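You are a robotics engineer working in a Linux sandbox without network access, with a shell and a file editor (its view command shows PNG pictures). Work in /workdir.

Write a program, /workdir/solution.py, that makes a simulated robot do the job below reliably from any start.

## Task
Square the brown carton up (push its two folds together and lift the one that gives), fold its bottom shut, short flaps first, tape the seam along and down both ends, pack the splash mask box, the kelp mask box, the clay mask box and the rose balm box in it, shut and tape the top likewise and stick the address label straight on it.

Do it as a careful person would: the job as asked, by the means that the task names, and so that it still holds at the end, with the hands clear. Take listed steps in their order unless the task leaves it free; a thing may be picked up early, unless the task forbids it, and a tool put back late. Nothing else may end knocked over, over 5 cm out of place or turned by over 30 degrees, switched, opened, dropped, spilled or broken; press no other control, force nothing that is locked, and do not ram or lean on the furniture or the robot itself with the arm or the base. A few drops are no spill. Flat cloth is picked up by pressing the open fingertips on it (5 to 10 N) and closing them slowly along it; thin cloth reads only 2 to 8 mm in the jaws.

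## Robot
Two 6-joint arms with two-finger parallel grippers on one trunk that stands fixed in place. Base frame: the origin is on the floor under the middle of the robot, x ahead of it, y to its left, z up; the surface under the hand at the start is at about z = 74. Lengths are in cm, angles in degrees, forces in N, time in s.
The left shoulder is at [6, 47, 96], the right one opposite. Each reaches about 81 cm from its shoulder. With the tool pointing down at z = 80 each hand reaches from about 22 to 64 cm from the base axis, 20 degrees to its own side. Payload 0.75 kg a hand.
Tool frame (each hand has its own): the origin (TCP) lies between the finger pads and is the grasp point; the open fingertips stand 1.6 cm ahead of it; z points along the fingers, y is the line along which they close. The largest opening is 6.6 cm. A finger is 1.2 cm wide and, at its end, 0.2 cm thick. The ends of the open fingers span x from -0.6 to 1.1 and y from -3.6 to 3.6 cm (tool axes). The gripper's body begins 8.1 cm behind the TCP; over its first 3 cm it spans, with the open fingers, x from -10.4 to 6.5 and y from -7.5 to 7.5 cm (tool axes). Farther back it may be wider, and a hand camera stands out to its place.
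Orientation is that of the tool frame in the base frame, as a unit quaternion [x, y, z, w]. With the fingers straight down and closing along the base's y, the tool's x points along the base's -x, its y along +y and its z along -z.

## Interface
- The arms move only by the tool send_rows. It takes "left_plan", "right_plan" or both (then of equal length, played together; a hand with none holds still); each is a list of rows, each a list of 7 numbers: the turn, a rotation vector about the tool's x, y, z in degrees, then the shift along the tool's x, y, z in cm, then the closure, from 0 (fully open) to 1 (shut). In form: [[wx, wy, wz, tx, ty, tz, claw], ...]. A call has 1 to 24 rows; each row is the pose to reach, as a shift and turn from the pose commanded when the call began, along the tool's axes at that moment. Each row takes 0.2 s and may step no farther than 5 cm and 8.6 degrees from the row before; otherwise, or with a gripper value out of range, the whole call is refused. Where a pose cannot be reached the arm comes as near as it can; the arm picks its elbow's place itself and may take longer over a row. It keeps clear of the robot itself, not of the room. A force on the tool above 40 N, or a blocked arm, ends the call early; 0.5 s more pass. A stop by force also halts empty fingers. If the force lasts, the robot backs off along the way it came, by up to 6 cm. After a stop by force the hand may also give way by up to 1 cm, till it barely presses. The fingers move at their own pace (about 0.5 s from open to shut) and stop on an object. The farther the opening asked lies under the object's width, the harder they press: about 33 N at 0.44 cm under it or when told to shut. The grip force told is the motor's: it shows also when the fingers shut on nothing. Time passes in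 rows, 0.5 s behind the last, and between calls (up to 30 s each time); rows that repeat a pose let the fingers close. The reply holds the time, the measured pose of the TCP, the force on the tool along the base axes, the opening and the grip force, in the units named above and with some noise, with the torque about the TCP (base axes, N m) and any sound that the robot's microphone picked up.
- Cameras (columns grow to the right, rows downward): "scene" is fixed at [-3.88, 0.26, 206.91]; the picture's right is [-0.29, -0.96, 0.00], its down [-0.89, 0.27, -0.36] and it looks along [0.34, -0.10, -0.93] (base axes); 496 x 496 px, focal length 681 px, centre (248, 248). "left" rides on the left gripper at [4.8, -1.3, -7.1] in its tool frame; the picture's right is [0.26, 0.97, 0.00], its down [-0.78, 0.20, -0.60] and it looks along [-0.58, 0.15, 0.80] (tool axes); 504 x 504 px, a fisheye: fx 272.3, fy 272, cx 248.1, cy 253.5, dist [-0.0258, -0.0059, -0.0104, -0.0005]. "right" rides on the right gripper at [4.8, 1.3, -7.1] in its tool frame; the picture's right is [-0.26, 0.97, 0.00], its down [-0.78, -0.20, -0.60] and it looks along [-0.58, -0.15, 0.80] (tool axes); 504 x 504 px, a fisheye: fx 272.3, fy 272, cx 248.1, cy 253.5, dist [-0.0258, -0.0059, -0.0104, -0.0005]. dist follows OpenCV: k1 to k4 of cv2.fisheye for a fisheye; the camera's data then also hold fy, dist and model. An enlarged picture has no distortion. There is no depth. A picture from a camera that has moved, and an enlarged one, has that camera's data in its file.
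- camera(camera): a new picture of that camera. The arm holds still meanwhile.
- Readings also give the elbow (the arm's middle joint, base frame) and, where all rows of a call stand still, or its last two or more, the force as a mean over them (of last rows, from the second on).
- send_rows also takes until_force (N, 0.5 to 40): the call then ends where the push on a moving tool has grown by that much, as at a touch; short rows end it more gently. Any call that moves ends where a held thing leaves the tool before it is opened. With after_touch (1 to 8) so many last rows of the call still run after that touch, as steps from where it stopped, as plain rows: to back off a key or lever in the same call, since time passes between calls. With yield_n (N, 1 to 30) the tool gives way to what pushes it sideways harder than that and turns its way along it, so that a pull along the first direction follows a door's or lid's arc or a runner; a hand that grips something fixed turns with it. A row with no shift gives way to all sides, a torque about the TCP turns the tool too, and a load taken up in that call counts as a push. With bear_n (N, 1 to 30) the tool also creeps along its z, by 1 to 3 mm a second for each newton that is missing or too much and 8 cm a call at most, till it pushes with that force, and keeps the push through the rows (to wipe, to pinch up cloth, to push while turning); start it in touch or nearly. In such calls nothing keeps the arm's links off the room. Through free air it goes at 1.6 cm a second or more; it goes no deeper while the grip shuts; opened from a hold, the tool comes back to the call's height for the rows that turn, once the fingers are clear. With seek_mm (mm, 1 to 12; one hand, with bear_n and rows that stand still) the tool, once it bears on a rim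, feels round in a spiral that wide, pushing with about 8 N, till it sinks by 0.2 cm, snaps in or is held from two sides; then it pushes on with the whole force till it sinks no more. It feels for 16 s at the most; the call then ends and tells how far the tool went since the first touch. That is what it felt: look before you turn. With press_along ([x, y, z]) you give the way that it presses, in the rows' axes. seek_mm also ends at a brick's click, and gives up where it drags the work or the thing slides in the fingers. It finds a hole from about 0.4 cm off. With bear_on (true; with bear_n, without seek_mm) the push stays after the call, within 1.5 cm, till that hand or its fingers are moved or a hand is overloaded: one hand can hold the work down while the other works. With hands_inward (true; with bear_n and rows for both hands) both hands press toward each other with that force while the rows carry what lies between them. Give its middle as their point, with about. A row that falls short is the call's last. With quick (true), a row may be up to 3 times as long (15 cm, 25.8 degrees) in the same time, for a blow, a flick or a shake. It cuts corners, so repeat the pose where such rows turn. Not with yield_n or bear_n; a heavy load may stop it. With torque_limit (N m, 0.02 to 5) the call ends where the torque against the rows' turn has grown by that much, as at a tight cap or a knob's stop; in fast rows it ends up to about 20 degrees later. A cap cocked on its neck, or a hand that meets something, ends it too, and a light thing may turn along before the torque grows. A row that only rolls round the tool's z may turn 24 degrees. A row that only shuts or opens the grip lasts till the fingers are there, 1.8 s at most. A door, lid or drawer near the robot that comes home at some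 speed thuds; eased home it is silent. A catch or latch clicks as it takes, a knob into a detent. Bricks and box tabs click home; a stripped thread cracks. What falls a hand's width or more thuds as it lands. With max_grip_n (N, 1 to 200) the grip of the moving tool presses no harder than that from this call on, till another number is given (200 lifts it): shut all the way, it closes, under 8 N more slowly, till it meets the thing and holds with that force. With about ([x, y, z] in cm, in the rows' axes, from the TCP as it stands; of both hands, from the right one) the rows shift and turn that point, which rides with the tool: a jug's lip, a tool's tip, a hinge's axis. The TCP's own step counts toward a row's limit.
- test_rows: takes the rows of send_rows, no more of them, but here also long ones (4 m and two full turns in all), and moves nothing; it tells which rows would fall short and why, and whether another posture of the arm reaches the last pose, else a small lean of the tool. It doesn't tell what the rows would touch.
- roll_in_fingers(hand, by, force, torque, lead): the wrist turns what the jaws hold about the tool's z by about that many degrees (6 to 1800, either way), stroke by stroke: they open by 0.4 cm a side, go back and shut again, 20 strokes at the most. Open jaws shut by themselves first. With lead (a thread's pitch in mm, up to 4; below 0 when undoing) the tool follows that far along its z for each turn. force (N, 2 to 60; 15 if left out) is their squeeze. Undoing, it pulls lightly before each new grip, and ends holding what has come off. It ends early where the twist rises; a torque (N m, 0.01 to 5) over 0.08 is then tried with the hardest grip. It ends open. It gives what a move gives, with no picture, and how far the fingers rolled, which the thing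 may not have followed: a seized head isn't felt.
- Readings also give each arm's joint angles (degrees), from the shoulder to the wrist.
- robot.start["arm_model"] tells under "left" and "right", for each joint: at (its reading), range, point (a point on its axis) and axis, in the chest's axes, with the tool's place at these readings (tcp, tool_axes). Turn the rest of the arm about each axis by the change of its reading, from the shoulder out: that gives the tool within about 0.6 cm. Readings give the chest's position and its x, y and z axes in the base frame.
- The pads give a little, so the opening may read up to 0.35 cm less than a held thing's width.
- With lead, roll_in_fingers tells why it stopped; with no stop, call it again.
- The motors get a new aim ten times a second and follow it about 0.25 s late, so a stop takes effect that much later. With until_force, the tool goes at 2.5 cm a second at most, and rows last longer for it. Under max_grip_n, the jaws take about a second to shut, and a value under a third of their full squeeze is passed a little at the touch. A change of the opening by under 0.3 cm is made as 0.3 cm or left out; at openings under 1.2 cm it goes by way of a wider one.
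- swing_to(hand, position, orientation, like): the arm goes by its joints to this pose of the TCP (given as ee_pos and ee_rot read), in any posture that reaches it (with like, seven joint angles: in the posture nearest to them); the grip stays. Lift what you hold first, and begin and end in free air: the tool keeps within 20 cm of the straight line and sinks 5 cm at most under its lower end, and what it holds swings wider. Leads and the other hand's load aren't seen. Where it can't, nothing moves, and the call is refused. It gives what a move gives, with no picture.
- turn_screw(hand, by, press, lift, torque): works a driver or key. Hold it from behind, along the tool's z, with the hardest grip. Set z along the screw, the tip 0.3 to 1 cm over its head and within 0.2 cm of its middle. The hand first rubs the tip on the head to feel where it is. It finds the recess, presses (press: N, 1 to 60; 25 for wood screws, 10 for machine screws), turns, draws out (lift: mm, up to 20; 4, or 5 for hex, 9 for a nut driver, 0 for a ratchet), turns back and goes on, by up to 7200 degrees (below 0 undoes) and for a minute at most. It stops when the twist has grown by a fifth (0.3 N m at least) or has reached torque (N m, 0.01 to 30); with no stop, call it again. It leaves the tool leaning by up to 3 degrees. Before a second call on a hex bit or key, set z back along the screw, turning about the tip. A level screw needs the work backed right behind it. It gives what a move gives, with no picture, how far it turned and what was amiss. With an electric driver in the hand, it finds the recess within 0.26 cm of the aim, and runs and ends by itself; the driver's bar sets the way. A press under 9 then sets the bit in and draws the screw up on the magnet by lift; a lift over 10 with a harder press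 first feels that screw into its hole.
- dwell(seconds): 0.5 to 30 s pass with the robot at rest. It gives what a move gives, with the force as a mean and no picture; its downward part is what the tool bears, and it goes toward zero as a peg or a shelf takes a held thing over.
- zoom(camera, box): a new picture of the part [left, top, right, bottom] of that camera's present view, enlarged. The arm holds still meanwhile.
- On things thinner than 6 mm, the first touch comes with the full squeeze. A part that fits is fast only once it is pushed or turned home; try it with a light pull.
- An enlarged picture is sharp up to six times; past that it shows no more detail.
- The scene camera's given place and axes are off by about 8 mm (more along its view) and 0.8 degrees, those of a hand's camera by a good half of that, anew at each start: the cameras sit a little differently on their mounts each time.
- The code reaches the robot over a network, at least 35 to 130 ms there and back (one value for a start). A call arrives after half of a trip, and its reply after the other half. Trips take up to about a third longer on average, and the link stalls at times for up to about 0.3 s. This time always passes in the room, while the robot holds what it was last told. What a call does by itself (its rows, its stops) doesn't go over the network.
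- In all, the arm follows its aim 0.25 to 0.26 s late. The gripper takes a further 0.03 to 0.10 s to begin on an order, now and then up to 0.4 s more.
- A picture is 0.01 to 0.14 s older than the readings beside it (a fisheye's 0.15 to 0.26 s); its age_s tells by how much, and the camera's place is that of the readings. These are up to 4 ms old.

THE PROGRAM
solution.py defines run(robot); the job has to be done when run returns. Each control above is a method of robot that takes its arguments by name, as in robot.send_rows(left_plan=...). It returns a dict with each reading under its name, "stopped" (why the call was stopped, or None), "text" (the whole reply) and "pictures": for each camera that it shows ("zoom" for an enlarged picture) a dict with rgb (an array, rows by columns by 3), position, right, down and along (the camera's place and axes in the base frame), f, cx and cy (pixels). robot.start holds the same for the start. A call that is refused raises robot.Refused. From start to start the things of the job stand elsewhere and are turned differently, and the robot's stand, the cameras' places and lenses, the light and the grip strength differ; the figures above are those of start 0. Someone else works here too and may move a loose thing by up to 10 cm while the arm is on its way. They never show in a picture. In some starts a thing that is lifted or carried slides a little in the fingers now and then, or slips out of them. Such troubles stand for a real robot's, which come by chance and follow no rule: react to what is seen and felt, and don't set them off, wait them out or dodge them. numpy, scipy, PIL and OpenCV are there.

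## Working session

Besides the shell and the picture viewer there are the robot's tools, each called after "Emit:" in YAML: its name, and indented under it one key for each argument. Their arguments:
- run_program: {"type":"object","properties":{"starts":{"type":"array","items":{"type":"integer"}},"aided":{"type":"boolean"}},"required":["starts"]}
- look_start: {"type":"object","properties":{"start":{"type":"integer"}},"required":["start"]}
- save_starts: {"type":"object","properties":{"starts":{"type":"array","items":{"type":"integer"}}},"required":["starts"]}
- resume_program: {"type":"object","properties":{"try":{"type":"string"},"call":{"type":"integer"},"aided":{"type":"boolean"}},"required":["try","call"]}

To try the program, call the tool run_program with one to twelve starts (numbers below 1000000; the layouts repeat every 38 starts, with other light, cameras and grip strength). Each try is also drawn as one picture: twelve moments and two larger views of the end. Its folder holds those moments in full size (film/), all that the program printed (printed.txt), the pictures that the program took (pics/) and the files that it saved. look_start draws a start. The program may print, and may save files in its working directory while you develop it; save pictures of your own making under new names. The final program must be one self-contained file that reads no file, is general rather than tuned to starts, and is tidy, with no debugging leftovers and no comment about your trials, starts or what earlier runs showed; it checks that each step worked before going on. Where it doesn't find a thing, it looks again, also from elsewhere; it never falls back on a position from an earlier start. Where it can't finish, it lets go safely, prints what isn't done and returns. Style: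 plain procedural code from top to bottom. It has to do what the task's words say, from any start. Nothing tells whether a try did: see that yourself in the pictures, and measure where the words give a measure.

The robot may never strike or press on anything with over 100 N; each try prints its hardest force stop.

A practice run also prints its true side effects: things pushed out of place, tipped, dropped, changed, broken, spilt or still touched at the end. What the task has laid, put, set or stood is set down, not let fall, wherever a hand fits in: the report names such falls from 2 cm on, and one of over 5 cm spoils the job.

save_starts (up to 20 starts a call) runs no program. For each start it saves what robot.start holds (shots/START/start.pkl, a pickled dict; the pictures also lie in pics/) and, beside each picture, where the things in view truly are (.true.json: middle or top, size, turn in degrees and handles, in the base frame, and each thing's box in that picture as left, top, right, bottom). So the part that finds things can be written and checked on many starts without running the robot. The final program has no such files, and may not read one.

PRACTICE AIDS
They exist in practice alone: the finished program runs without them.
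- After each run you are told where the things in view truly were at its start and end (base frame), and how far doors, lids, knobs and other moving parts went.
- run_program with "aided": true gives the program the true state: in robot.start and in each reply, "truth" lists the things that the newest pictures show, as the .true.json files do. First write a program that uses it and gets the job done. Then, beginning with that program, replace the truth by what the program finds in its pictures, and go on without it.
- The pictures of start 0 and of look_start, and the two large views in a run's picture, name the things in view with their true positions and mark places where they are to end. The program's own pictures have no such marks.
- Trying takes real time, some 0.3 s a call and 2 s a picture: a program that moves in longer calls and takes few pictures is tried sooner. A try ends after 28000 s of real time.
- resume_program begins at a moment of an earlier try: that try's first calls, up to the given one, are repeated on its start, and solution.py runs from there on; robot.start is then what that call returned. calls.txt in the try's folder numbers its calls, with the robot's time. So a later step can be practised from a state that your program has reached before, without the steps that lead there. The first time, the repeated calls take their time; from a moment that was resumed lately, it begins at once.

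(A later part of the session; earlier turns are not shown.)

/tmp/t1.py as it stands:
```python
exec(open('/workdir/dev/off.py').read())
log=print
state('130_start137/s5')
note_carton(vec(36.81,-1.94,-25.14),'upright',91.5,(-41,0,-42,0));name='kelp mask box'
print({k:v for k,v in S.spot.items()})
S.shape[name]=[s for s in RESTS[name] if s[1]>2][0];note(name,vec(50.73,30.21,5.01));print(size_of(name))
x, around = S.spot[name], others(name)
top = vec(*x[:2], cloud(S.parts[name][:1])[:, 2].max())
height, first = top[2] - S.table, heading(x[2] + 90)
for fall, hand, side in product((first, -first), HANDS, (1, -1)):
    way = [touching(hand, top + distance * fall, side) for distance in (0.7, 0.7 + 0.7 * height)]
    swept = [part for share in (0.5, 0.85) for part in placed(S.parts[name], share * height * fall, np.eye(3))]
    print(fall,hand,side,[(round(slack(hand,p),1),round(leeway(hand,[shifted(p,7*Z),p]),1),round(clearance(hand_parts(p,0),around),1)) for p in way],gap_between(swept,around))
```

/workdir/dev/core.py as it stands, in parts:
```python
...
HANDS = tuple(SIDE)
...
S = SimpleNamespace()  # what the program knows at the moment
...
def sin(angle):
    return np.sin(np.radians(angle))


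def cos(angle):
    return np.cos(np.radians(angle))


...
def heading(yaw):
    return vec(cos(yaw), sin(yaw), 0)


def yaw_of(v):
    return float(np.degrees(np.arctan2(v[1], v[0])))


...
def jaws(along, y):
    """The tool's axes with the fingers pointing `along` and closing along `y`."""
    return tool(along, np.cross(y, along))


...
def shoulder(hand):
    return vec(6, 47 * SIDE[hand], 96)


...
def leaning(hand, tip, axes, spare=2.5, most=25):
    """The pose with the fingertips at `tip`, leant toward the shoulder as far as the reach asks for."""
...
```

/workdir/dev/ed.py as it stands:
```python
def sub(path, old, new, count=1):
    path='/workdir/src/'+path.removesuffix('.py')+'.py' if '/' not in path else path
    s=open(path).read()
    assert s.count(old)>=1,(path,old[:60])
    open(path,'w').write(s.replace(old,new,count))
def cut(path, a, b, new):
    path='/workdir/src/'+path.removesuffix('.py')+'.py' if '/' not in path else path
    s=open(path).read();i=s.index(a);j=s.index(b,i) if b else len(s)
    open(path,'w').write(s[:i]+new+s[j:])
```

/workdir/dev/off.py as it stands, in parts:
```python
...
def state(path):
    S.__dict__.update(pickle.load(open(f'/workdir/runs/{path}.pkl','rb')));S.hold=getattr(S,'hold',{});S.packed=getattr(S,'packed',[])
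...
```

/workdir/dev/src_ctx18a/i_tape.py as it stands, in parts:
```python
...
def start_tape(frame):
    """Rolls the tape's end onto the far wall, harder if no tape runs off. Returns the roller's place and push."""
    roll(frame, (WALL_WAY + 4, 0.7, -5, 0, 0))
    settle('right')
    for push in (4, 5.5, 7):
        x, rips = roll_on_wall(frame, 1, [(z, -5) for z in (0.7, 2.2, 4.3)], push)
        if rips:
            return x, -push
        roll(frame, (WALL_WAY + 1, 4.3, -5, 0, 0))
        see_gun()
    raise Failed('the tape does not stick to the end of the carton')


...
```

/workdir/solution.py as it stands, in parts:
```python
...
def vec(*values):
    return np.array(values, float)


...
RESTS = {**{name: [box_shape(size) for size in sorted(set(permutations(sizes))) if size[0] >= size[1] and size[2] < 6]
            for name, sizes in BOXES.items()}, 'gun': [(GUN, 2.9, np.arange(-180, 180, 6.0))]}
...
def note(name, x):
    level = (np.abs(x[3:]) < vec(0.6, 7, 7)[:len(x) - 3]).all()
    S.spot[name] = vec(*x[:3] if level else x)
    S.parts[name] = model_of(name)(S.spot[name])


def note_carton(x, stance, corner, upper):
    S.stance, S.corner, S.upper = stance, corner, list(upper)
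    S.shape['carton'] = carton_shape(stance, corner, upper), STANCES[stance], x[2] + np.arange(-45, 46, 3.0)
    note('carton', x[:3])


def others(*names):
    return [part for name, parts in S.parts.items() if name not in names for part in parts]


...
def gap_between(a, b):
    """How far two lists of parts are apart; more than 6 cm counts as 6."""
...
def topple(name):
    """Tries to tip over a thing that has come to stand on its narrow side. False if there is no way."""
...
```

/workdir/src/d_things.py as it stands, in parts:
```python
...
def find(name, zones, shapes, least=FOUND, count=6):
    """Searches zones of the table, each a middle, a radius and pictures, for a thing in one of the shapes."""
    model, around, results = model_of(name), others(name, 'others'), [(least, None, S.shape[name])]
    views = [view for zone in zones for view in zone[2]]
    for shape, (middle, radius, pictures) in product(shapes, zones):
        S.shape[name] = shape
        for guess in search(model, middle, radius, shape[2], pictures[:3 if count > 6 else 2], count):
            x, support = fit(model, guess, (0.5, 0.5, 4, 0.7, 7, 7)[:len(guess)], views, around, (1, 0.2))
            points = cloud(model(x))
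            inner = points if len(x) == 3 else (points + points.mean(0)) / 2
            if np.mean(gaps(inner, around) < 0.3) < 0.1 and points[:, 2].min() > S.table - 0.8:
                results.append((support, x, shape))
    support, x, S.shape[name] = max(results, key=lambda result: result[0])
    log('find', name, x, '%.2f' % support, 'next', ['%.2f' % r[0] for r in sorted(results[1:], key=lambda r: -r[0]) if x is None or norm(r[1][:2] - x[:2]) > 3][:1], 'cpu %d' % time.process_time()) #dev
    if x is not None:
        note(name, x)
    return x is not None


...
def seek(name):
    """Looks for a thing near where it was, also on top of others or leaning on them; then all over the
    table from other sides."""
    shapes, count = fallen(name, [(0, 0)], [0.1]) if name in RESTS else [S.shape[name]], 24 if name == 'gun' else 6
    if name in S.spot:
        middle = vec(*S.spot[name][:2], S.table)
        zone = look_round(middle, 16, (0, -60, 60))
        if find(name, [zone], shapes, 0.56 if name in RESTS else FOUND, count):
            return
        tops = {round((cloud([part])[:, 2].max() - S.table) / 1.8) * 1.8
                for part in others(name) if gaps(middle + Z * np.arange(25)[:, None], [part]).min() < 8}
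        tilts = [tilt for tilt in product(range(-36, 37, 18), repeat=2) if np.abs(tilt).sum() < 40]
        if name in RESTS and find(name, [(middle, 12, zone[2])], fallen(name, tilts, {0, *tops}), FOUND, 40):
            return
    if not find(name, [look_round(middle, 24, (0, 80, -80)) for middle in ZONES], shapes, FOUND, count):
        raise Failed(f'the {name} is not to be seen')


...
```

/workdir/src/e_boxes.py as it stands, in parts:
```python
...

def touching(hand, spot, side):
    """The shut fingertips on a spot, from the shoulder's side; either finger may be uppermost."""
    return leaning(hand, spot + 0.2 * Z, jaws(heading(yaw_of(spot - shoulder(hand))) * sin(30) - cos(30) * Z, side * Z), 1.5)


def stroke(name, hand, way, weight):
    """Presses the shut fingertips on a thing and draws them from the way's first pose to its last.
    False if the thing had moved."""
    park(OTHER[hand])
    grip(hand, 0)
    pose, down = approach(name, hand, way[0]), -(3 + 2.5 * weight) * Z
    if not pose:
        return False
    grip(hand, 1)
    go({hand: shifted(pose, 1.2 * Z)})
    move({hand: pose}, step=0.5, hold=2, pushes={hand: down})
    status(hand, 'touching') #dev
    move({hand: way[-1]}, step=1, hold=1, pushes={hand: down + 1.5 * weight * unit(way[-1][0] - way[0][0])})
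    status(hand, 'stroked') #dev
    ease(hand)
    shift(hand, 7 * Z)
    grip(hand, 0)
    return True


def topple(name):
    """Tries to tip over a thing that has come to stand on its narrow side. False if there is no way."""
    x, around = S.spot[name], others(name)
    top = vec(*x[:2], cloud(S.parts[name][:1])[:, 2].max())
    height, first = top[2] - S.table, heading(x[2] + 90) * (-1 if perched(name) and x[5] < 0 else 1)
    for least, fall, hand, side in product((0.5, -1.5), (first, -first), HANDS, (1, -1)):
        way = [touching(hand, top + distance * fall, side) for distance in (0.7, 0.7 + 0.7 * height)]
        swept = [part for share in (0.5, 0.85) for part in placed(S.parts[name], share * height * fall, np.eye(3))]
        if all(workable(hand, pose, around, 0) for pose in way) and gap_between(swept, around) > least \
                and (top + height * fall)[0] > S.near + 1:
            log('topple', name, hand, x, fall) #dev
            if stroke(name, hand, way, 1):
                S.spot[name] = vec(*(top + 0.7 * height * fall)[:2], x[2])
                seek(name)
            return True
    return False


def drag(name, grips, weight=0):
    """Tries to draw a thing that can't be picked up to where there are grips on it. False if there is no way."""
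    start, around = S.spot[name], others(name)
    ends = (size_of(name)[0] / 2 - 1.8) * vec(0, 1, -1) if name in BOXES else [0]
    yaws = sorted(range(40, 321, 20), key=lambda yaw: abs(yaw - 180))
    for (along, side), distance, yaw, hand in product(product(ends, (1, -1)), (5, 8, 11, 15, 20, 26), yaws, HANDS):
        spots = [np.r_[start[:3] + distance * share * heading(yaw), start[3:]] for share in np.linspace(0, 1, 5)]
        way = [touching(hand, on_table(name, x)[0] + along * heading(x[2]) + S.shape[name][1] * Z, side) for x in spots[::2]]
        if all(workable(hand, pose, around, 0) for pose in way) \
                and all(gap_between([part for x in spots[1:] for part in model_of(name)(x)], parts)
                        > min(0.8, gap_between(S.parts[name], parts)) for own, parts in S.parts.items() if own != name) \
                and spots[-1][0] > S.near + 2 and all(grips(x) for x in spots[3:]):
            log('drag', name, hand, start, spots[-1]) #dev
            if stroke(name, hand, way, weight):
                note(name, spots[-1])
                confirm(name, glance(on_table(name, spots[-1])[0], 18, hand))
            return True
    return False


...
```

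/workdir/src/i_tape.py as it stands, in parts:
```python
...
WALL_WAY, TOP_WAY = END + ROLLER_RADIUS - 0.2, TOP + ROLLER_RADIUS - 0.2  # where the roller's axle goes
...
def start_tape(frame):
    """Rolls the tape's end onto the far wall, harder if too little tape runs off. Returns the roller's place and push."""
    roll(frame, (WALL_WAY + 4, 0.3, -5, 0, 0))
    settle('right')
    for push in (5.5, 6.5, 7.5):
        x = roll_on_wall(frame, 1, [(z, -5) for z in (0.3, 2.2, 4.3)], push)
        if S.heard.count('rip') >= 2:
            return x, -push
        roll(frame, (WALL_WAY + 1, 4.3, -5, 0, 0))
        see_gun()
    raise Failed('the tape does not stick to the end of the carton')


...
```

```bash
cd /workdir; python3 - <<'E'
exec(open('dev/ed.py').read())
sub('d_things.py',"pictures[:3 if count > 6 else 2]","pictures if count > 6 else pictures[:2]")
sub('d_things.py',"24 if name == 'gun' else 6\n","24 if name == 'gun' else 8\n")
cut('e_boxes.py','def touching','def stroke','''TOUCHES = list(product((30, 8), (1, -1)))  # how far the hand leans toward the shoulder, and which finger is uppermost


def touching(hand, spot, lean, side):
    """The shut fingertips on a spot."""
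    along = heading(yaw_of(spot - shoulder(hand))) * sin(lean) - cos(lean) * Z
    return leaning(hand, spot + 0.2 * Z, jaws(along, side * Z), 1.5, 55 - lean)


''')
sub('e_boxes.py',"for least, fall, hand, side in product((0.5, -1.5), (first, -first), HANDS, (1, -1)):","for least, fall, hand, touch in product((0.5, -1.5), (first, -first), HANDS, TOUCHES):")
sub('e_boxes.py',"top + distance * fall, side)","top + distance * fall, *touch)")
sub('e_boxes.py',"for (along, side), distance, yaw, hand in product(product(ends, (1, -1)), (5,","for touch, along, distance, yaw, hand in product(TOUCHES, ends, (5,")
sub('e_boxes.py',"S.shape[name][1] * Z, side) for x in spots[::2]]","S.shape[name][1] * Z, *touch) for x in spots[::2]]")
sub('i_tape.py',"(WALL_WAY + 4, 0.3, -5, 0, 0)","(WALL_WAY + 4, 0.7, -5, 0, 0)")
sub('i_tape.py',"for z in (0.3, 2.2, 4.3)], push)\n","for z in (0.7, 2.4, 4.3)], push)\n        S.heard = S.heard.split('snap')[-1]\n")
E
cat dev/mk.sh; sed -n 1,51p dev/dev.py | cut -c1-200; cat src/k_label.py src/h_over.py | grep -n "#dev" | cut -c1-140
```

```text
#!/bin/bash
# usage: mk.sh < experiment
cd /workdir; cat src/*.py dev/dev.py > dev/core.py; cat dev/core.py - > solution.py; python3 -m py_compile solution.py; python3 -m pyflakes solution.py 2>/dev/null | grep -i undefined
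cat src/*.py | grep -o "^def [a-z_0-9]*" | sort | uniq -d


# ======== dev only
import pickle,time,os
np.set_printoptions(precision=2,suppress=True,linewidth=170)
def save(name='state'):
    dwell(.5);pickle.dump({k:v for k,v in S.__dict__.items() if k not in ('robot','reply')},open(name+'.pkl','wb'));print('SAVED',name,S.reply['t'])
def load(robot,path):
    S.__dict__.update(pickle.load(open('/workdir/runs/'+path+'.pkl','rb')));S.robot=robot;S.reply=robot.start
    S.borrowed=getattr(S,"borrowed",False);S.barred=getattr(S,'barred',set());S.taped=getattr(S,'taped',set());S.nudge=getattr(S,'nudge',0);S.peeled=getattr(S,'peeled',False)
    S.point=getattr(S,'point',{h:TIP for h in HANDS})
    if 'left_ee_pos' not in S.reply: dwell(.5)
def slim(v):
    return SimpleNamespace(**{k:x for k,x in v.__dict__.items() if k not in ('tone','depth')})
def truth(cams=('scene',)):
    t={}
    for c in cams: t.update({k['name']:k for k in S.robot.camera(camera=c).get('truth') or []})
    return t
def log(*a):
    with open('log.txt','a') as f: print(*a,file=f)
def tell(tag='',cams=('scene',)):
    t=truth(cams);o=[]
    for n,v in t.items():
        w=n.split()
        if n=='brown carton': o.insert(0,f"C{v['centre']}y{v['yaw']:.0f}t{v['tilt']}")
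        elif n.startswith('brown carton') and 'now' in v and abs(v['now'])>1.5: o.append(''.join(k[0] for k in [w[2].replace('back','k')]+w[3:])+f"={v['now']:.0f}")
    log(tag,S.reply['t'],' '.join(o[:1]+sorted(o[1:])))
def status(h,tag=''):
    log(f"{tag} t{S.reply['t']} {h[0]} tip{tip_of(h)} lag{lag(h)} r{rotvec(pose_of(h)[1]@S.aim[h][1].T).round(1)} push{S.push[h].round(1)} F{vec(*S.reply[h+'_contact_force'])} w{width(h)} q{joints(h).
_take=take
def take(r):
    _take(r)
    odd={k:v for k,v in r.items() if k not in ('text','pictures','truth','t') and v is not None and not any(w in k for w in ('ee_','force','torque','width','joint','elbow','chest','still press','stops
    if odd and odd!={'heard':'rip'}: log('  !',r['t'],str(odd)[:170])
_fit=fit
def fit(*a,**k):
    r=_fit(*a,**k);S.last_fit=r;return r
_confirm=confirm
def confirm(name,views):
    x=S.spot[name];ok=_confirm(name,views);log('confirm',S.reply['t'],name[:6],ok,S.spot[name],'d',S.spot[name][:3]-x[:3],'%.2f'%S.last_fit[1]);return ok
_see=see_carton
def see_carton(*a,**k):
    v=_see(*a,**k);log('see',S.reply['t'],S.spot['carton'],'corner %.1f'%S.corner,np.round(S.upper),'%.2f'%S.last_fit[1]);tell('   true');return v
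def true_gun(t):
    from scipy.optimize import least_squares
    d=vec(*t['handles'][0])-vec(*t['centre'])
    def res(w):
        M=turn(w);A=M[:,0];y=heading(t['yaw'])
        return np.r_[(M@vec(-9.34,-1.7,0)-d)/.05,(np.degrees(np.arccos(np.clip(M[2,2],-1,1)))-t['tilt'])/.3,(A[0]*y[1]-A[1]*y[0])/(.005*np.hypot(*A[:2])+.002)]
    M=turn(least_squares(res,rotvec(held_gun()[1])).x)
    return vec(*t['centre'])+M@vec(3.15,.77,0),M
49:    log('label', x, '%.2f' % support) #dev
108:        log('label grip', '%.1f' % room, skew, pitch) #dev
148:        if k % 9 == 0 or not held or k == len(steps) - 1: log(k, 'span %.1f' % (norm(tip_of('left') - tip_of('right')) - norm(across(pos
188:        log('slide', x, 'room %.1f' % room, across(steps[0])) #dev
```

```bash
cd /workdir; cat > dev/final.sh <<'E'
#!/bin/bash
# the tidy build
cd /workdir; cat src/*.py | grep -v '#dev$' > solution.py; python3 -m py_compile solution.py; cp solution.py dev/final.py
python3 - <<'P'
import ast,builtins,re
s=open('/workdir/solution.py').read();t=ast.parse(s)
names={n.id for n in ast.walk(t) if isinstance(n,ast.Name) and isinstance(n.ctx,ast.Load)}
bound={n.id for n in ast.walk(t) if isinstance(n,ast.Name) and isinstance(n.ctx,ast.Store)}|{n.name for n in ast.walk(t) if isinstance(n,(ast.FunctionDef,ast.ClassDef,ast.ExceptHandler))}|{n.arg for n in ast.walk(t) if isinstance(n,ast.arg)}|{(a.asname or a.name) for n in ast.walk(t) if isinstance(n,(ast.Import,ast.ImportFrom)) for a in n.names}
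print('undefined',names-bound-set(dir(builtins)));print('unused',bound-names-{'run','_',None})
for f in ast.walk(t):
    if isinstance(f,ast.FunctionDef):
        st={n.id for n in ast.walk(f) if isinstance(n,ast.Name) and isinstance(n.ctx,ast.Store)}|{a.arg for a in f.args.args};ld={n.id for n in ast.walk(f) if isinstance(n,ast.Name) and isinstance(n.ctx,ast.Load)}
        if st-ld-{'_'}: print('unused in',f.name,st-ld-{'_'})
A=[(n.attr,type(n.ctx)) for n in ast.walk(t) if isinstance(n,ast.Attribute) and isinstance(n.value,ast.Name) and n.value.id=='S']
print('S unread',{a for a,c in A if c is ast.Store}-{a for a,c in A if c is ast.Load},'S unset',{a for a,c in A if c is ast.Load}-{a for a,c in A if c is ast.Store})
print(len(s.splitlines()),'lines, longest',max(map(len,s.splitlines())),re.findall(r'#dev|truth|pickle|open\(',s))
P
E
chmod +x dev/final.sh; dev/final.sh; dev/mk.sh </dev/null; python3 /tmp/t1.py >/dev/null 2>&1; cat > /tmp/t2.py <<'E'
exec(open('/workdir/dev/off.py').read())
log=print
def stroke(*a): return False
state('130_start137/s5')
note_carton(vec(36.81,-1.94,-25.14),'upright',91.5,(-41,0,-42,0));name='kelp mask box'
S.shape[name]=[s for s in RESTS[name] if s[1]>2][0];note(name,vec(50.73,30.21,5.01));print(topple(name))
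del S.parts['rose balm box'],S.parts['clay mask box'],S.parts['splash mask box']
n=ok=0
for x,y,yaw in product((30,40,50,58),(-55,-45,-35,-25,15,25,33),(0,45,90,135)):
    note(name,vec(x,y,yaw))
    if gap_between(S.parts[name],others(name))<0.5: continue
    log=lambda *a:0;r=topple(name);n+=1;ok+=r
    if not r: print('no',x,y,yaw)
print(ok,n)
E
python3 /tmp/t2.py; cat dev/mocks.sh
```

```text
undefined set()
unused set()
S unread set() S unset set()
2521 lines, longest 134 []
topple kelp mask box left [50.73 30.21  5.01] [-0.09  1.    0.  ]
True
no 30 -25 135
no 30 15 0
no 30 15 45
no 30 15 135
no 40 15 0
no 40 15 45
no 40 15 90
no 40 15 135
76 84
#!/bin/bash
# usage: mocks.sh [flags] layouts...
cd /workdir; F=(); A=(); B=(); k=0
for a in "$@"; do if [[ $a == -* ]]; then F+=($a); fi; done
L=$(for a in "$@"; do [[ $a == -* ]] || echo $a; done); [ -z "$L" ] && L=$(seq 0 37)
echo $L | tr ' ' '\n' | OMP_NUM_THREADS=1 xargs -P2 -n3 timeout 200 python3 dev/mock.py ${F[@]} 2>&1 | sort -n | sed 's/ shifts / s/; s/ drags / d/; s/ cdrag / c/; s/ slides / l/; s/mock\.//'
```

Emit:
run_program:
  starts: [153,158,161,185,186,187,189,156,162,165,180,188]
  aided: true

```text
start 153: the program ran to its end; ended at 1152 s after 616 calls; force stops 0; side effects: none; picture: runs/134_start153/film.png
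truly, at the start (base frame, cm): brown carton middle [47.4, -12.4, 74.2], turned -111.0 degrees; splash mask box middle [33.6, 20.8, 76.3], turned 95.0 degrees; brown carton inside top [42.7, -10.6, 81.8], turned -111.0 degrees; kelp mask box middle [55.0, 8.2, 75.8], turned 1.0 degrees; clay mask box middle [42.9, 31.2, 76.3], turned 88.0 degrees; rose balm box middle [53.0, 18.3, 75.6], turned -179.0 degrees; address label middle [66.1, 20.7, 81.5], turned -90.0 degrees; brown carton left bottom flap middle [40.2, -5.9, 74.8], turned to 0.0 degrees (shut 90.0, open 0.0); brown carton front bottom flap middle [38.6, -9.0, 74.2], turned to 0.0 degrees (shut 90.0, open 0.0); brown carton back bottom flap middle [33.2, -23.0, 75.1], turned to 0.0 degrees (shut 90.0, open 0.0); brown carton left wall middle [48.6, -9.1, 74.8], turned to 2.0 degrees (shut 90.0, open 0.0); brown carton right bottom flap middle [32.3, -26.4, 74.4], turned to -0.0 degrees (shut 90.0, open 0.0); brown carton back wall middle [42.0, -26.4, 75.1], turned to 178.0 degrees (shut 90.0, open 0.0); brown carton left top flap middle [57.0, -12.4, 74.8], turned to 0.0 degrees (shut 90.0, open 0.0); brown carton front top flap middle [56.1, -15.8, 74.2], turned to 0.0 degrees (shut 90.0, open 0.0); brown carton back top flap middle [50.7, -29.7, 75.1], turned to 0.0 degrees (shut 90.0, open 0.0)
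truly, at the end (base frame, cm): brown carton middle [47.4, -12.4, 74.2], turned -111.0 degrees; splash mask box middle [33.6, 20.8, 76.3], turned 95.0 degrees; brown carton inside top [42.7, -10.6, 81.8], turned -111.0 degrees; kelp mask box middle [55.0, 8.2, 75.8], turned 1.0 degrees; clay mask box middle [42.9, 31.2, 76.3], turned 88.0 degrees; rose balm box middle [53.0, 18.3, 75.6], turned -179.0 degrees; address label middle [66.1, 20.7, 81.5], turned -90.0 degrees; kelp oil vial middle [34.7, 54.2, 76.8], turned -90.0 degrees; white clay brush middle [54.5, 51.7, 81.0], turned -90.0 degrees; small pink bowl middle [38.2, 46.7, 75.8], turned -90.0 degrees; red tape gun middle [51.7, -53.3, 76.9], turned 20.0 degrees; drying stand middle [53.7, 51.7, 75.5], turned -90.0 degrees; bamboo tray middle [47.7, 70.2, 75.5], turned -90.0 degrees; brown carton right wall middle [40.7, -29.7, 74.4], turned to 2.0 degrees (shut 90.0, open 0.0)
truly, parts that move: brown carton left bottom flap turns from 90 (shut) to 0 (open) degrees: 0 at the start, 0 to 0 on the way, 0 at the end; brown carton front bottom flap turns from 90 (shut) to 0 (open) degrees: 0 at the start, 0 to 0 on the way, 0 at the end; brown carton back bottom flap turns from 90 (shut) to 0 (open) degrees: 0 at the start, 0 to 0 on the way, 0 at the end; brown carton left wall turns from 90 (shut) to 0 (open) degrees: 2 at the start, 2 to 2 on the way, 2 at the end; brown carton right bottom flap turns from 90 (shut) to 0 (open) degrees: -0 at the start, -0 to -0 on the way, -0 at the end; brown carton back wall turns from 90 (shut) to 0 (open) degrees: 178 at the start, 178 to 178 on the way, 178 at the end; brown carton left top flap turns from 90 (shut) to 0 (open) degrees: 0 at the start, 0 to 0 on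 the way, 0 at the end; brown carton front top flap turns from 90 (shut) to 0 (open) degrees: 0 at the start, 0 to 0 on the way, 0 at the end
Trouble: the kelp mask box does not lie flat on the table.
Trouble: the kelp mask box does not lie flat on the table.
Trouble: the kelp mask box does not lie flat on the table.
Trouble: the kelp mask box does not lie flat on the table.
Not done: find the things, plan the room, square the carton up, fold its bottom shut, tape the bottom, turn the carton over, pack the boxes, fold the top shut, tape the top, stick the label on.

start 158: the program ran to its end; ended at 1899 s after 1350 calls; force stops 0; side effects: none; picture: runs/134_start158/film.png
truly, at the start (base frame, cm): splash mask box middle [36.6, -7.2, 76.3], turned 5.0 degrees; brown carton inside top [37.7, -25.1, 81.8], turned -94.0 degrees; kelp mask box middle [57.2, -4.6, 75.8], turned -158.0 degrees; clay mask box middle [45.6, 10.6, 76.3], turned -65.0 degrees; rose balm box middle [31.8, 4.8, 75.6], turned -165.0 degrees; address label middle [55.2, 11.3, 81.5], turned -89.0 degrees; bamboo tray middle [42.7, 55.2, 75.5], turned -90.0 degrees; pink massage stone middle [43.2, 36.8, 78.5], turned -90.0 degrees; kelp oil vial middle [29.7, 39.2, 76.8], turned -90.0 degrees; white clay brush middle [49.5, 36.7, 81.0], turned -90.0 degrees; brown carton back wall middle [41.5, -40.4, 75.1], turned to 178.0 degrees (shut 90.0, open 0.0); jade face roller middle [55.1, 36.8, 80.8], turned -90.0 degrees; brown carton back top flap middle [50.9, -41.1, 75.1], turned to 0.0 degrees (shut 90.0, open 0.0); brown carton back bottom flap middle [32.2, -39.7, 75.1], turned to 0.0 degrees (shut 90.0, open 0.0); brown carton left wall middle [42.9, -22.0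, 74.8], turned to 2.0 degrees (shut 90.0, open 0.0); drying stand middle [48.7, 36.7, 75.5], turned -90.0 degrees
truly, at the end (base frame, cm): brown carton middle [35.4, -23.8, 79.7], turned 151.0 degrees; brown carton inside top [39.1, -17.0, 74.8], turned 151.0 degrees; address label middle [40.4, -14.3, 85.5], turned -119.0 degrees; red tape gun middle [45.1, -63.9, 76.9], turned 26.0 degrees; brown carton front top flap middle [37.2, -20.4, 85.3], turned to 89.6 degrees (shut 90.0, open 0.0)
truly, parts that move: brown carton back wall turns from 90 (shut) to 0 (open) degrees: 178 at the start, 45 to 178 on the way, 90.1 at the end; brown carton back top flap turns from 90 (shut) to 0 (open) degrees: 0 at the start, -72.7 to 90.3 on the way, 90.2 at the end; brown carton back bottom flap turns from 90 (shut) to 0 (open) degrees: 0 at the start, -48 to 90.4 on the way, 90 at the end; brown carton left wall turns from 90 (shut) to 0 (open) degrees: 2 at the start, 2 to 135 on the way, 89.9 at the end; brown carton left bottom flap turns from 90 (shut) to 0 (open) degrees: 0 at the start, -1 to 150.4 on the way, 89.7 at the end; brown carton front bottom flap turns from 90 (shut) to 0 (open) degrees: 0 at the start, -36.1 to 90.4 on the way, 90 at the end; brown carton left top flap turns from 90 (shut) to 0 (open) degrees: 0 at the start, 0 to 135.3 on the way, 89.9 at the end; brown carton front top flap turns from 90 (shut) to 0 (open) degrees: 0 at the start, -71 to 90.3 on the way, 89.6 at the end
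SAVED s0 191.8
SAVED s1 200.5
Trouble: the clay mask box slipped out of the fingers.
SAVED s2 644.3
SAVED s3 869.3
SAVED s4 1032.4
SAVED s5 1136.9
SAVED s6 1424.2
SAVED s7 1570.4
SAVED s8 1777.2
SAVED s9 1891.5
The carton is packed, taped and labelled.

start 161: the program ran to its end; ended at 2043 s after 1355 calls; force stops 0; side effects: none; picture: runs/134_start161/film.png
truly, at the start (base frame, cm): splash mask box middle [36.7, -11.5, 76.3], turned -5.0 degrees; brown carton inside top [40.3, -34.1, 81.8], turned -79.0 degrees; kelp mask box middle [58.1, -8.1, 75.8], turned 170.0 degrees; clay mask box middle [42.9, 2.9, 76.3], turned -45.0 degrees; rose balm box middle [32.9, 10.0, 75.6], turned -100.0 degrees; address label middle [54.6, 7.0, 81.5], turned -96.0 degrees; bamboo tray middle [47.7, 50.2, 75.5], turned -90.0 degrees; brown carton back bottom flap middle [38.8, -49.7, 75.1], turned to 0.0 degrees (shut 90.0, open 0.0); brown carton front bottom flap middle [36.0, -34.9, 74.2], turned to 0.0 degrees (shut 90.0, open 0.0); brown carton left bottom flap middle [35.7, -31.4, 74.8], turned to 0.0 degrees (shut 90.0, open 0.0); kelp oil vial middle [34.7, 34.2, 76.8], turned -90.0 degrees; brown carton back wall middle [48.0, -47.9, 75.1], turned to 178.0 degrees (shut 90.0, open 0.0); pink massage stone middle [48.2, 31.8, 78.5], turned -90.0 degrees; white clay brush middle [54.5, 31.7, 81.0], turned -90.0 degrees; brown carton left wall middle [44.5, -29.7, 74.8], turned to 2.0 degrees (shut 90.0, open 0.0); jade face roller middle [60.1, 31.8, 80.8], turned -90.0 degrees
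truly, at the end (base frame, cm): brown carton middle [35.8, -22.6, 79.7], turned 151.0 degrees; brown carton inside top [39.4, -15.8, 74.8], turned 151.0 degrees; address label middle [40.8, -13.2, 85.5], turned -119.0 degrees; bamboo tray middle [47.7, 50.2, 75.5], turned -90.0 degrees; kelp oil vial middle [34.7, 34.2, 76.8], turned -90.0 degrees; pink massage stone middle [48.2, 31.8, 78.5], turned -90.0 degrees; white clay brush middle [54.5, 31.7, 81.0], turned -90.0 degrees; brown carton front top flap middle [37.6, -19.2, 85.3], turned to 90.1 degrees (shut 90.0, open 0.0); red tape gun middle [57.7, -71.2, 76.9], turned -10.0 degrees
truly, parts that move: brown carton back bottom flap turns from 90 (shut) to 0 (open) degrees: 0 at the start, -41.8 to 90.8 on the way, 90 at the end; brown carton front bottom flap turns from 90 (shut) to 0 (open) degrees: 0 at the start, -38.8 to 90.8 on the way, 90 at the end; brown carton left bottom flap turns from 90 (shut) to 0 (open) degrees: 0 at the start, 0 to 150.9 on the way, 89.7 at the end; brown carton back wall turns from 90 (shut) to 0 (open) degrees: 178 at the start, 45 to 178 on the way, 90 at the end; brown carton left wall turns from 90 (shut) to 0 (open) degrees: 2 at the start, 2 to 135 on the way, 90 at the end; brown carton back top flap turns from 90 (shut) to 0 (open) degrees: 0 at the start, -73.1 to 90.7 on the way, 90.3 at the end; brown carton left top flap turns from 90 (shut) to 0 (open) degrees: 0 at the start, 0 to 135.3 on the way, 90 at the end; brown carton front top flap turns from 90 (shut) to 0 (open) degrees: 0 at the start, -70.5 to 90.6 on the way, 90.1 at the end
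SAVED s0 199.9
SAVED s1 208.4
SAVED s2 556.1
SAVED s3 789.4
SAVED s4 975.8
SAVED s5 1086.9
SAVED s6 1435.5
SAVED s7 1668.8
SAVED s8 1896.8
SAVED s9 2035.4
The carton is packed, taped and labelled.

start 185: the program ran to its end; ended at 2137 s after 1419 calls; force stops 0; side effects: none; picture: runs/134_start185/film.png
truly, at the start (base frame, cm): brown carton middle [44.0, -7.3, 74.2], turned -86.0 degrees; splash mask box middle [50.3, 15.5, 76.3], turned -161.0 degrees; brown carton inside top [39.1, -7.7, 81.8], turned -86.0 degrees; kelp mask box middle [64.4, 13.4, 75.8], turned -83.0 degrees; clay mask box middle [41.5, 32.4, 76.3], turned 180.0 degrees; rose balm box middle [33.0, 33.5, 75.6], turned -70.0 degrees; address label middle [57.1, 31.6, 81.5], turned -95.0 degrees; label feeder middle [59.7, 31.4, 77.7], turned -95.0 degrees; brown carton left bottom flap middle [34.8, -4.5, 74.8], turned to 0.0 degrees (shut 90.0, open 0.0); brown carton front bottom flap middle [34.7, -8.0, 74.2], turned to 0.0 degrees (shut 90.0, open 0.0); brown carton left wall middle [43.8, -3.8, 74.8], turned to 2.0 degrees (shut 90.0, open 0.0); brown carton back bottom flap middle [35.9, -23.0, 75.1], turned to 0.0 degrees (shut 90.0, open 0.0); white clay brush middle [54.5, 56.7, 81.0], turned -90.0 degrees; small pink bowl middle [38.2, 51.7, 75.8], turned -90.0 degrees; brown carton back wall middle [45.2, -22.3, 75.1], turned to 178.0 degrees (shut 90.0, open 0.0); pink massage stone middle [48.2, 56.8, 78.5], turned -90.0 degrees
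truly, at the end (base frame, cm): brown carton middle [32.7, -15.2, 79.7], turned 145.0 degrees; address label middle [38.4, -5.6, 85.5], turned -124.0 degrees; kelp oil vial middle [34.7, 59.2, 76.8], turned -90.0 degrees; pink massage stone middle [48.2, 56.8, 78.5], turned -90.0 degrees; small pink bowl middle [38.2, 51.7, 75.8], turned -90.0 degrees; white clay brush middle [54.5, 56.7, 81.0], turned -90.0 degrees; jade face roller middle [60.1, 56.8, 80.8], turned -90.0 degrees; drying stand middle [53.7, 56.7, 75.5], turned -90.0 degrees; red tape gun middle [48.9, -42.3, 76.9], turned 10.0 degrees; bamboo tray middle [47.7, 75.2, 75.5], turned -90.0 degrees
truly, parts that move: brown carton left bottom flap turns from 90 (shut) to 0 (open) degrees: 0 at the start, -1.4 to 148.8 on the way, 89.7 at the end; brown carton front bottom flap turns from 90 (shut) to 0 (open) degrees: 0 at the start, -34.9 to 90.4 on the way, 90.1 at the end; brown carton left wall turns from 90 (shut) to 0 (open) degrees: 2 at the start, 2 to 135 on the way, 90 at the end; brown carton back bottom flap turns from 90 (shut) to 0 (open) degrees: 0 at the start, -49.1 to 90.4 on the way, 90 at the end; brown carton back wall turns from 90 (shut) to 0 (open) degrees: 178 at the start, 45 to 178 on the way, 90 at the end; brown carton left top flap turns from 90 (shut) to 0 (open) degrees: 0 at the start, 0 to 135.3 on the way, 89.9 at the end; brown carton front top flap turns from 90 (shut) to 0 (open) degrees: 0 at the start, -71.3 to 90.4 on the way, 90 at the end; brown carton back top flap turns from 90 (shut) to 0 (open) degrees: 0 at the start, -74.9 to 90.4 on the way, 90.2 at the end
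SAVED s0 197.3
SAVED s1 203.2
SAVED s2 417.8
SAVED s3 647.7
SAVED s4 824.3
SAVED s5 937.1
SAVED s6 1263.2
SAVED s7 1535.8
Trouble: the tape gun caught on something.
SAVED s8 1890.5
Trouble: the label is not straight on the carton.
Trouble: the label is not straight on the carton.
Trouble: the label is not straight on the carton.
Trouble: the label is not straight on the carton.
Not done: stick the label on.

start 186: the program ran to its end; ended at 1912 s after 1272 calls; force stops 1, the hardest at 47 N; side effects: none; picture: runs/134_start186/film.png
truly, at the start (base frame, cm): splash mask box middle [34.9, -2.0, 76.3], turned 11.0 degrees; brown carton inside top [43.2, -20.0, 81.8], turned -107.0 degrees; kelp mask box middle [50.4, -0.1, 75.8], turned 28.0 degrees; clay mask box middle [36.8, 9.8, 76.3], turned 12.0 degrees; rose balm box middle [37.1, 19.0, 75.6], turned -151.0 degrees; address label middle [50.9, 15.3, 81.5], turned -93.0 degrees; brown carton front bottom flap middle [39.0, -18.7, 74.2], turned to 0.0 degrees (shut 90.0, open 0.0); brown carton left bottom flap middle [40.4, -15.4, 74.8], turned to 0.0 degrees (shut 90.0, open 0.0); brown carton back bottom flap middle [34.5, -33.0, 75.1], turned to 0.0 degrees (shut 90.0, open 0.0); label feeder middle [53.5, 15.1, 77.7], turned -93.0 degrees; brown carton left wall middle [49.0, -18.1, 74.8], turned to 2.0 degrees (shut 90.0, open 0.0); brown carton back wall middle [43.5, -35.7, 75.1], turned to 178.0 degrees (shut 90.0, open 0.0); brown carton left top flap middle [57.6, -20.7, 74.8], turned to 0.0 degrees (shut 90.0, open 0.0); brown carton front top flap middle [56.9, -24.2, 74.2], turned to 0.0 degrees (shut 90.0, open 0.0); brown carton back top flap middle [52.5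, -38.5, 75.1], turned to 0.0 degrees (shut 90.0, open 0.0); small pink bowl middle [33.2, 36.7, 75.8], turned -90.0 degrees
truly, at the end (base frame, cm): brown carton middle [33.4, -15.0, 79.7], turned 146.0 degrees; brown carton inside top [37.7, -8.7, 74.8], turned 146.0 degrees; address label middle [39.7, -5.9, 85.6], turned -123.0 degrees; kelp oil vial middle [29.7, 44.2, 76.8], turned -90.0 degrees; white clay brush middle [49.5, 41.7, 81.0], turned -90.0 degrees; pink massage stone middle [43.2, 41.8, 78.5], turned -90.0 degrees; bamboo tray middle [42.7, 60.2, 75.5], turned -90.0 degrees; red tape gun middle [49.5, -62.4, 76.9], turned 18.0 degrees; jade face roller middle [55.1, 41.8, 80.8], turned -90.0 degrees; small pink bowl middle [33.2, 36.7, 75.8], turned -90.0 degrees; drying stand middle [48.7, 41.7, 75.5], turned -90.0 degrees
truly, parts that move: brown carton front bottom flap turns from 90 (shut) to 0 (open) degrees: 0 at the start, -36.9 to 90.4 on the way, 90 at the end; brown carton left bottom flap turns from 90 (shut) to 0 (open) degrees: 0 at the start, -0.4 to 150.9 on the way, 89.7 at the end; brown carton back bottom flap turns from 90 (shut) to 0 (open) degrees: 0 at the start, -46.2 to 90.4 on the way, 90 at the end; brown carton left wall turns from 90 (shut) to 0 (open) degrees: 2 at the start, 2 to 135 on the way, 89.8 at the end; brown carton back wall turns from 90 (shut) to 0 (open) degrees: 178 at the start, 45 to 178 on the way, 90.2 at the end; brown carton left top flap turns from 90 (shut) to 0 (open) degrees: 0 at the start, 0 to 135.3 on the way, 89.9 at the end; brown carton front top flap turns from 90 (shut) to 0 (open) degrees: 0 at the start, -70.5 to 90.3 on the way, 89.7 at the end; brown carton back top flap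 turns from 90 (shut) to 0 (open) degrees: 0 at the start, -74 to 90.3 on the way, 90.2 at the end
SAVED s0 194.3
SAVED s1 202.9
SAVED s2 655.3
SAVED s3 879.6
SAVED s4 1051.5
SAVED s5 1165.1
SAVED s6 1464.1
SAVED s7 1611.3
SAVED s8 1820.6
SAVED s9 1905.1
The carton is packed, taped and labelled.

start 187: the program ran to its end; ended at 1844 s after 1261 calls; force stops 0; side effects: none; picture: runs/134_start187/film.png
truly, at the start (base frame, cm): brown carton middle [43.2, -21.4, 74.2], turned -85.0 degrees; splash mask box middle [37.9, 4.5, 76.3], turned 163.0 degrees; brown carton inside top [38.2, -21.8, 81.8], turned -85.0 degrees; kelp mask box middle [55.5, -3.2, 75.8], turned -8.0 degrees; clay mask box middle [44.7, 18.1, 76.3], turned -7.0 degrees; rose balm box middle [34.4, 16.7, 75.6], turned 132.0 degrees; address label middle [56.5, 12.3, 81.5], turned -83.0 degrees; brown carton left bottom flap middle [33.9, -18.7, 74.8], turned to 0.0 degrees (shut 90.0, open 0.0); brown carton left wall middle [42.9, -17.9, 74.8], turned to 2.0 degrees (shut 90.0, open 0.0); brown carton front bottom flap middle [33.8, -22.2, 74.2], turned to 0.0 degrees (shut 90.0, open 0.0); brown carton left top flap middle [51.8, -17.1, 74.8], turned to 0.0 degrees (shut 90.0, open 0.0); brown carton front top flap middle [52.5, -20.5, 74.2], turned to 0.0 degrees (shut 90.0, open 0.0); brown carton back bottom flap middle [35.1, -37.1, 75.1], turned to 0.0 degrees (shut 90.0, open 0.0); brown carton back wall middle [44.5, -36.3, 75.1], turned to 178.0 degrees (shut 90.0, open 0.0); label feeder middle [59.1, 12.6, 77.7], turned -83.0 degrees; brown carton back top flap middle [53.8, -35.5, 75.1], turned to 0.0 degrees (shut 90.0, open 0.0)
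truly, at the end (base frame, cm): brown carton middle [35.7, -22.9, 79.7], turned 150.0 degrees; brown carton inside top [39.5, -16.2, 74.8], turned 150.0 degrees; address label middle [40.9, -13.3, 85.6], turned -120.0 degrees; white clay brush middle [49.5, 41.7, 81.0], turned -90.0 degrees; kelp oil vial middle [29.7, 44.2, 76.8], turned -90.0 degrees; pink massage stone middle [43.2, 41.8, 78.5], turned -90.0 degrees; bamboo tray middle [42.7, 60.2, 75.5], turned -90.0 degrees; red tape gun middle [46.8, -63.5, 76.9], turned 1.0 degrees; jade face roller middle [55.1, 41.8, 80.8], turned -90.0 degrees; small pink bowl middle [33.2, 36.7, 75.8], turned -90.0 degrees; drying stand middle [48.7, 41.7, 75.5], turned -90.0 degrees; brown carton front top flap middle [37.6, -19.5, 85.3], turned to 90.1 degrees (shut 90.0, open 0.0)
truly, parts that move: brown carton left bottom flap turns from 90 (shut) to 0 (open) degrees: 0 at the start, 0 to 150.6 on the way, 89.7 at the end; brown carton left wall turns from 90 (shut) to 0 (open) degrees: 2 at the start, 2 to 135 on the way, 89.9 at the end; brown carton front bottom flap turns from 90 (shut) to 0 (open) degrees: 0 at the start, -36.2 to 90.5 on the way, 90 at the end; brown carton left top flap turns from 90 (shut) to 0 (open) degrees: 0 at the start, 0 to 135.3 on the way, 90 at the end; brown carton front top flap turns from 90 (shut) to 0 (open) degrees: 0 at the start, -70.4 to 90.3 on the way, 90.1 at the end; brown carton back bottom flap turns from 90 (shut) to 0 (open) degrees: 0 at the start, -48.5 to 90.5 on the way, 90 at the end; brown carton back wall turns from 90 (shut) to 0 (open) degrees: 178 at the start, 45 to 178 on the way, 90.1 at the end; brown carton back top flap turns from 90 (shut) to 0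 (open) degrees: 0 at the start, -72.1 to 90.3 on the way, 90.3 at the end
SAVED s0 193.6
SAVED s1 201.4
SAVED s2 446.0
SAVED s3 669.8
SAVED s4 842.8
SAVED s5 954.7
SAVED s6 1271.3
SAVED s7 1495.5
SAVED s8 1707.0
SAVED s9 1836.5
The carton is packed, taped and labelled.

start 189: the program ran to its end; ended at 973 s after 582 calls; force stops 0; side effects: order carton front bottom is still touched; picture: runs/134_start189/film.png
truly, at the start (base frame, cm): splash mask box middle [44.4, -3.8, 76.3], turned -16.0 degrees; brown carton inside top [47.3, -26.4, 81.8], turned -76.0 degrees; kelp mask box middle [59.9, -7.4, 75.8], turned -3.0 degrees; clay mask box middle [44.4, 8.8, 76.3], turned -50.0 degrees; rose balm box middle [45.8, 17.8, 75.6], turned -4.0 degrees; address label middle [57.5, 9.6, 81.5], turned -101.0 degrees; brown carton front bottom flap middle [43.0, -27.4, 74.2], turned to 0.0 degrees (shut 90.0, open 0.0); brown carton left bottom flap middle [42.6, -23.9, 74.8], turned to 0.0 degrees (shut 90.0, open 0.0); brown carton back bottom flap middle [46.6, -42.0, 75.1], turned to 0.0 degrees (shut 90.0, open 0.0); label feeder middle [60.0, 9.1, 77.7], turned -101.0 degrees; brown carton left wall middle [51.3, -21.8, 74.8], turned to 2.0 degrees (shut 90.0, open 0.0); brown carton back wall middle [55.7, -39.8, 75.1], turned to 178.0 degrees (shut 90.0, open 0.0); small pink bowl middle [43.2, 31.7, 75.8], turned -90.0 degrees; brown carton left top flap middle [60.1, -19.7, 74.8], turned to 0.0 degrees (shut 90.0, open 0.0); brown carton front top flap middle [61.3, -23.0, 74.2], turned to 0.0 degrees (shut 90.0, open 0.0); brown carton back top flap middle [64.8, -37.6, 75.1], turned to 0.0 degrees (shut 90.0, open 0.0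)
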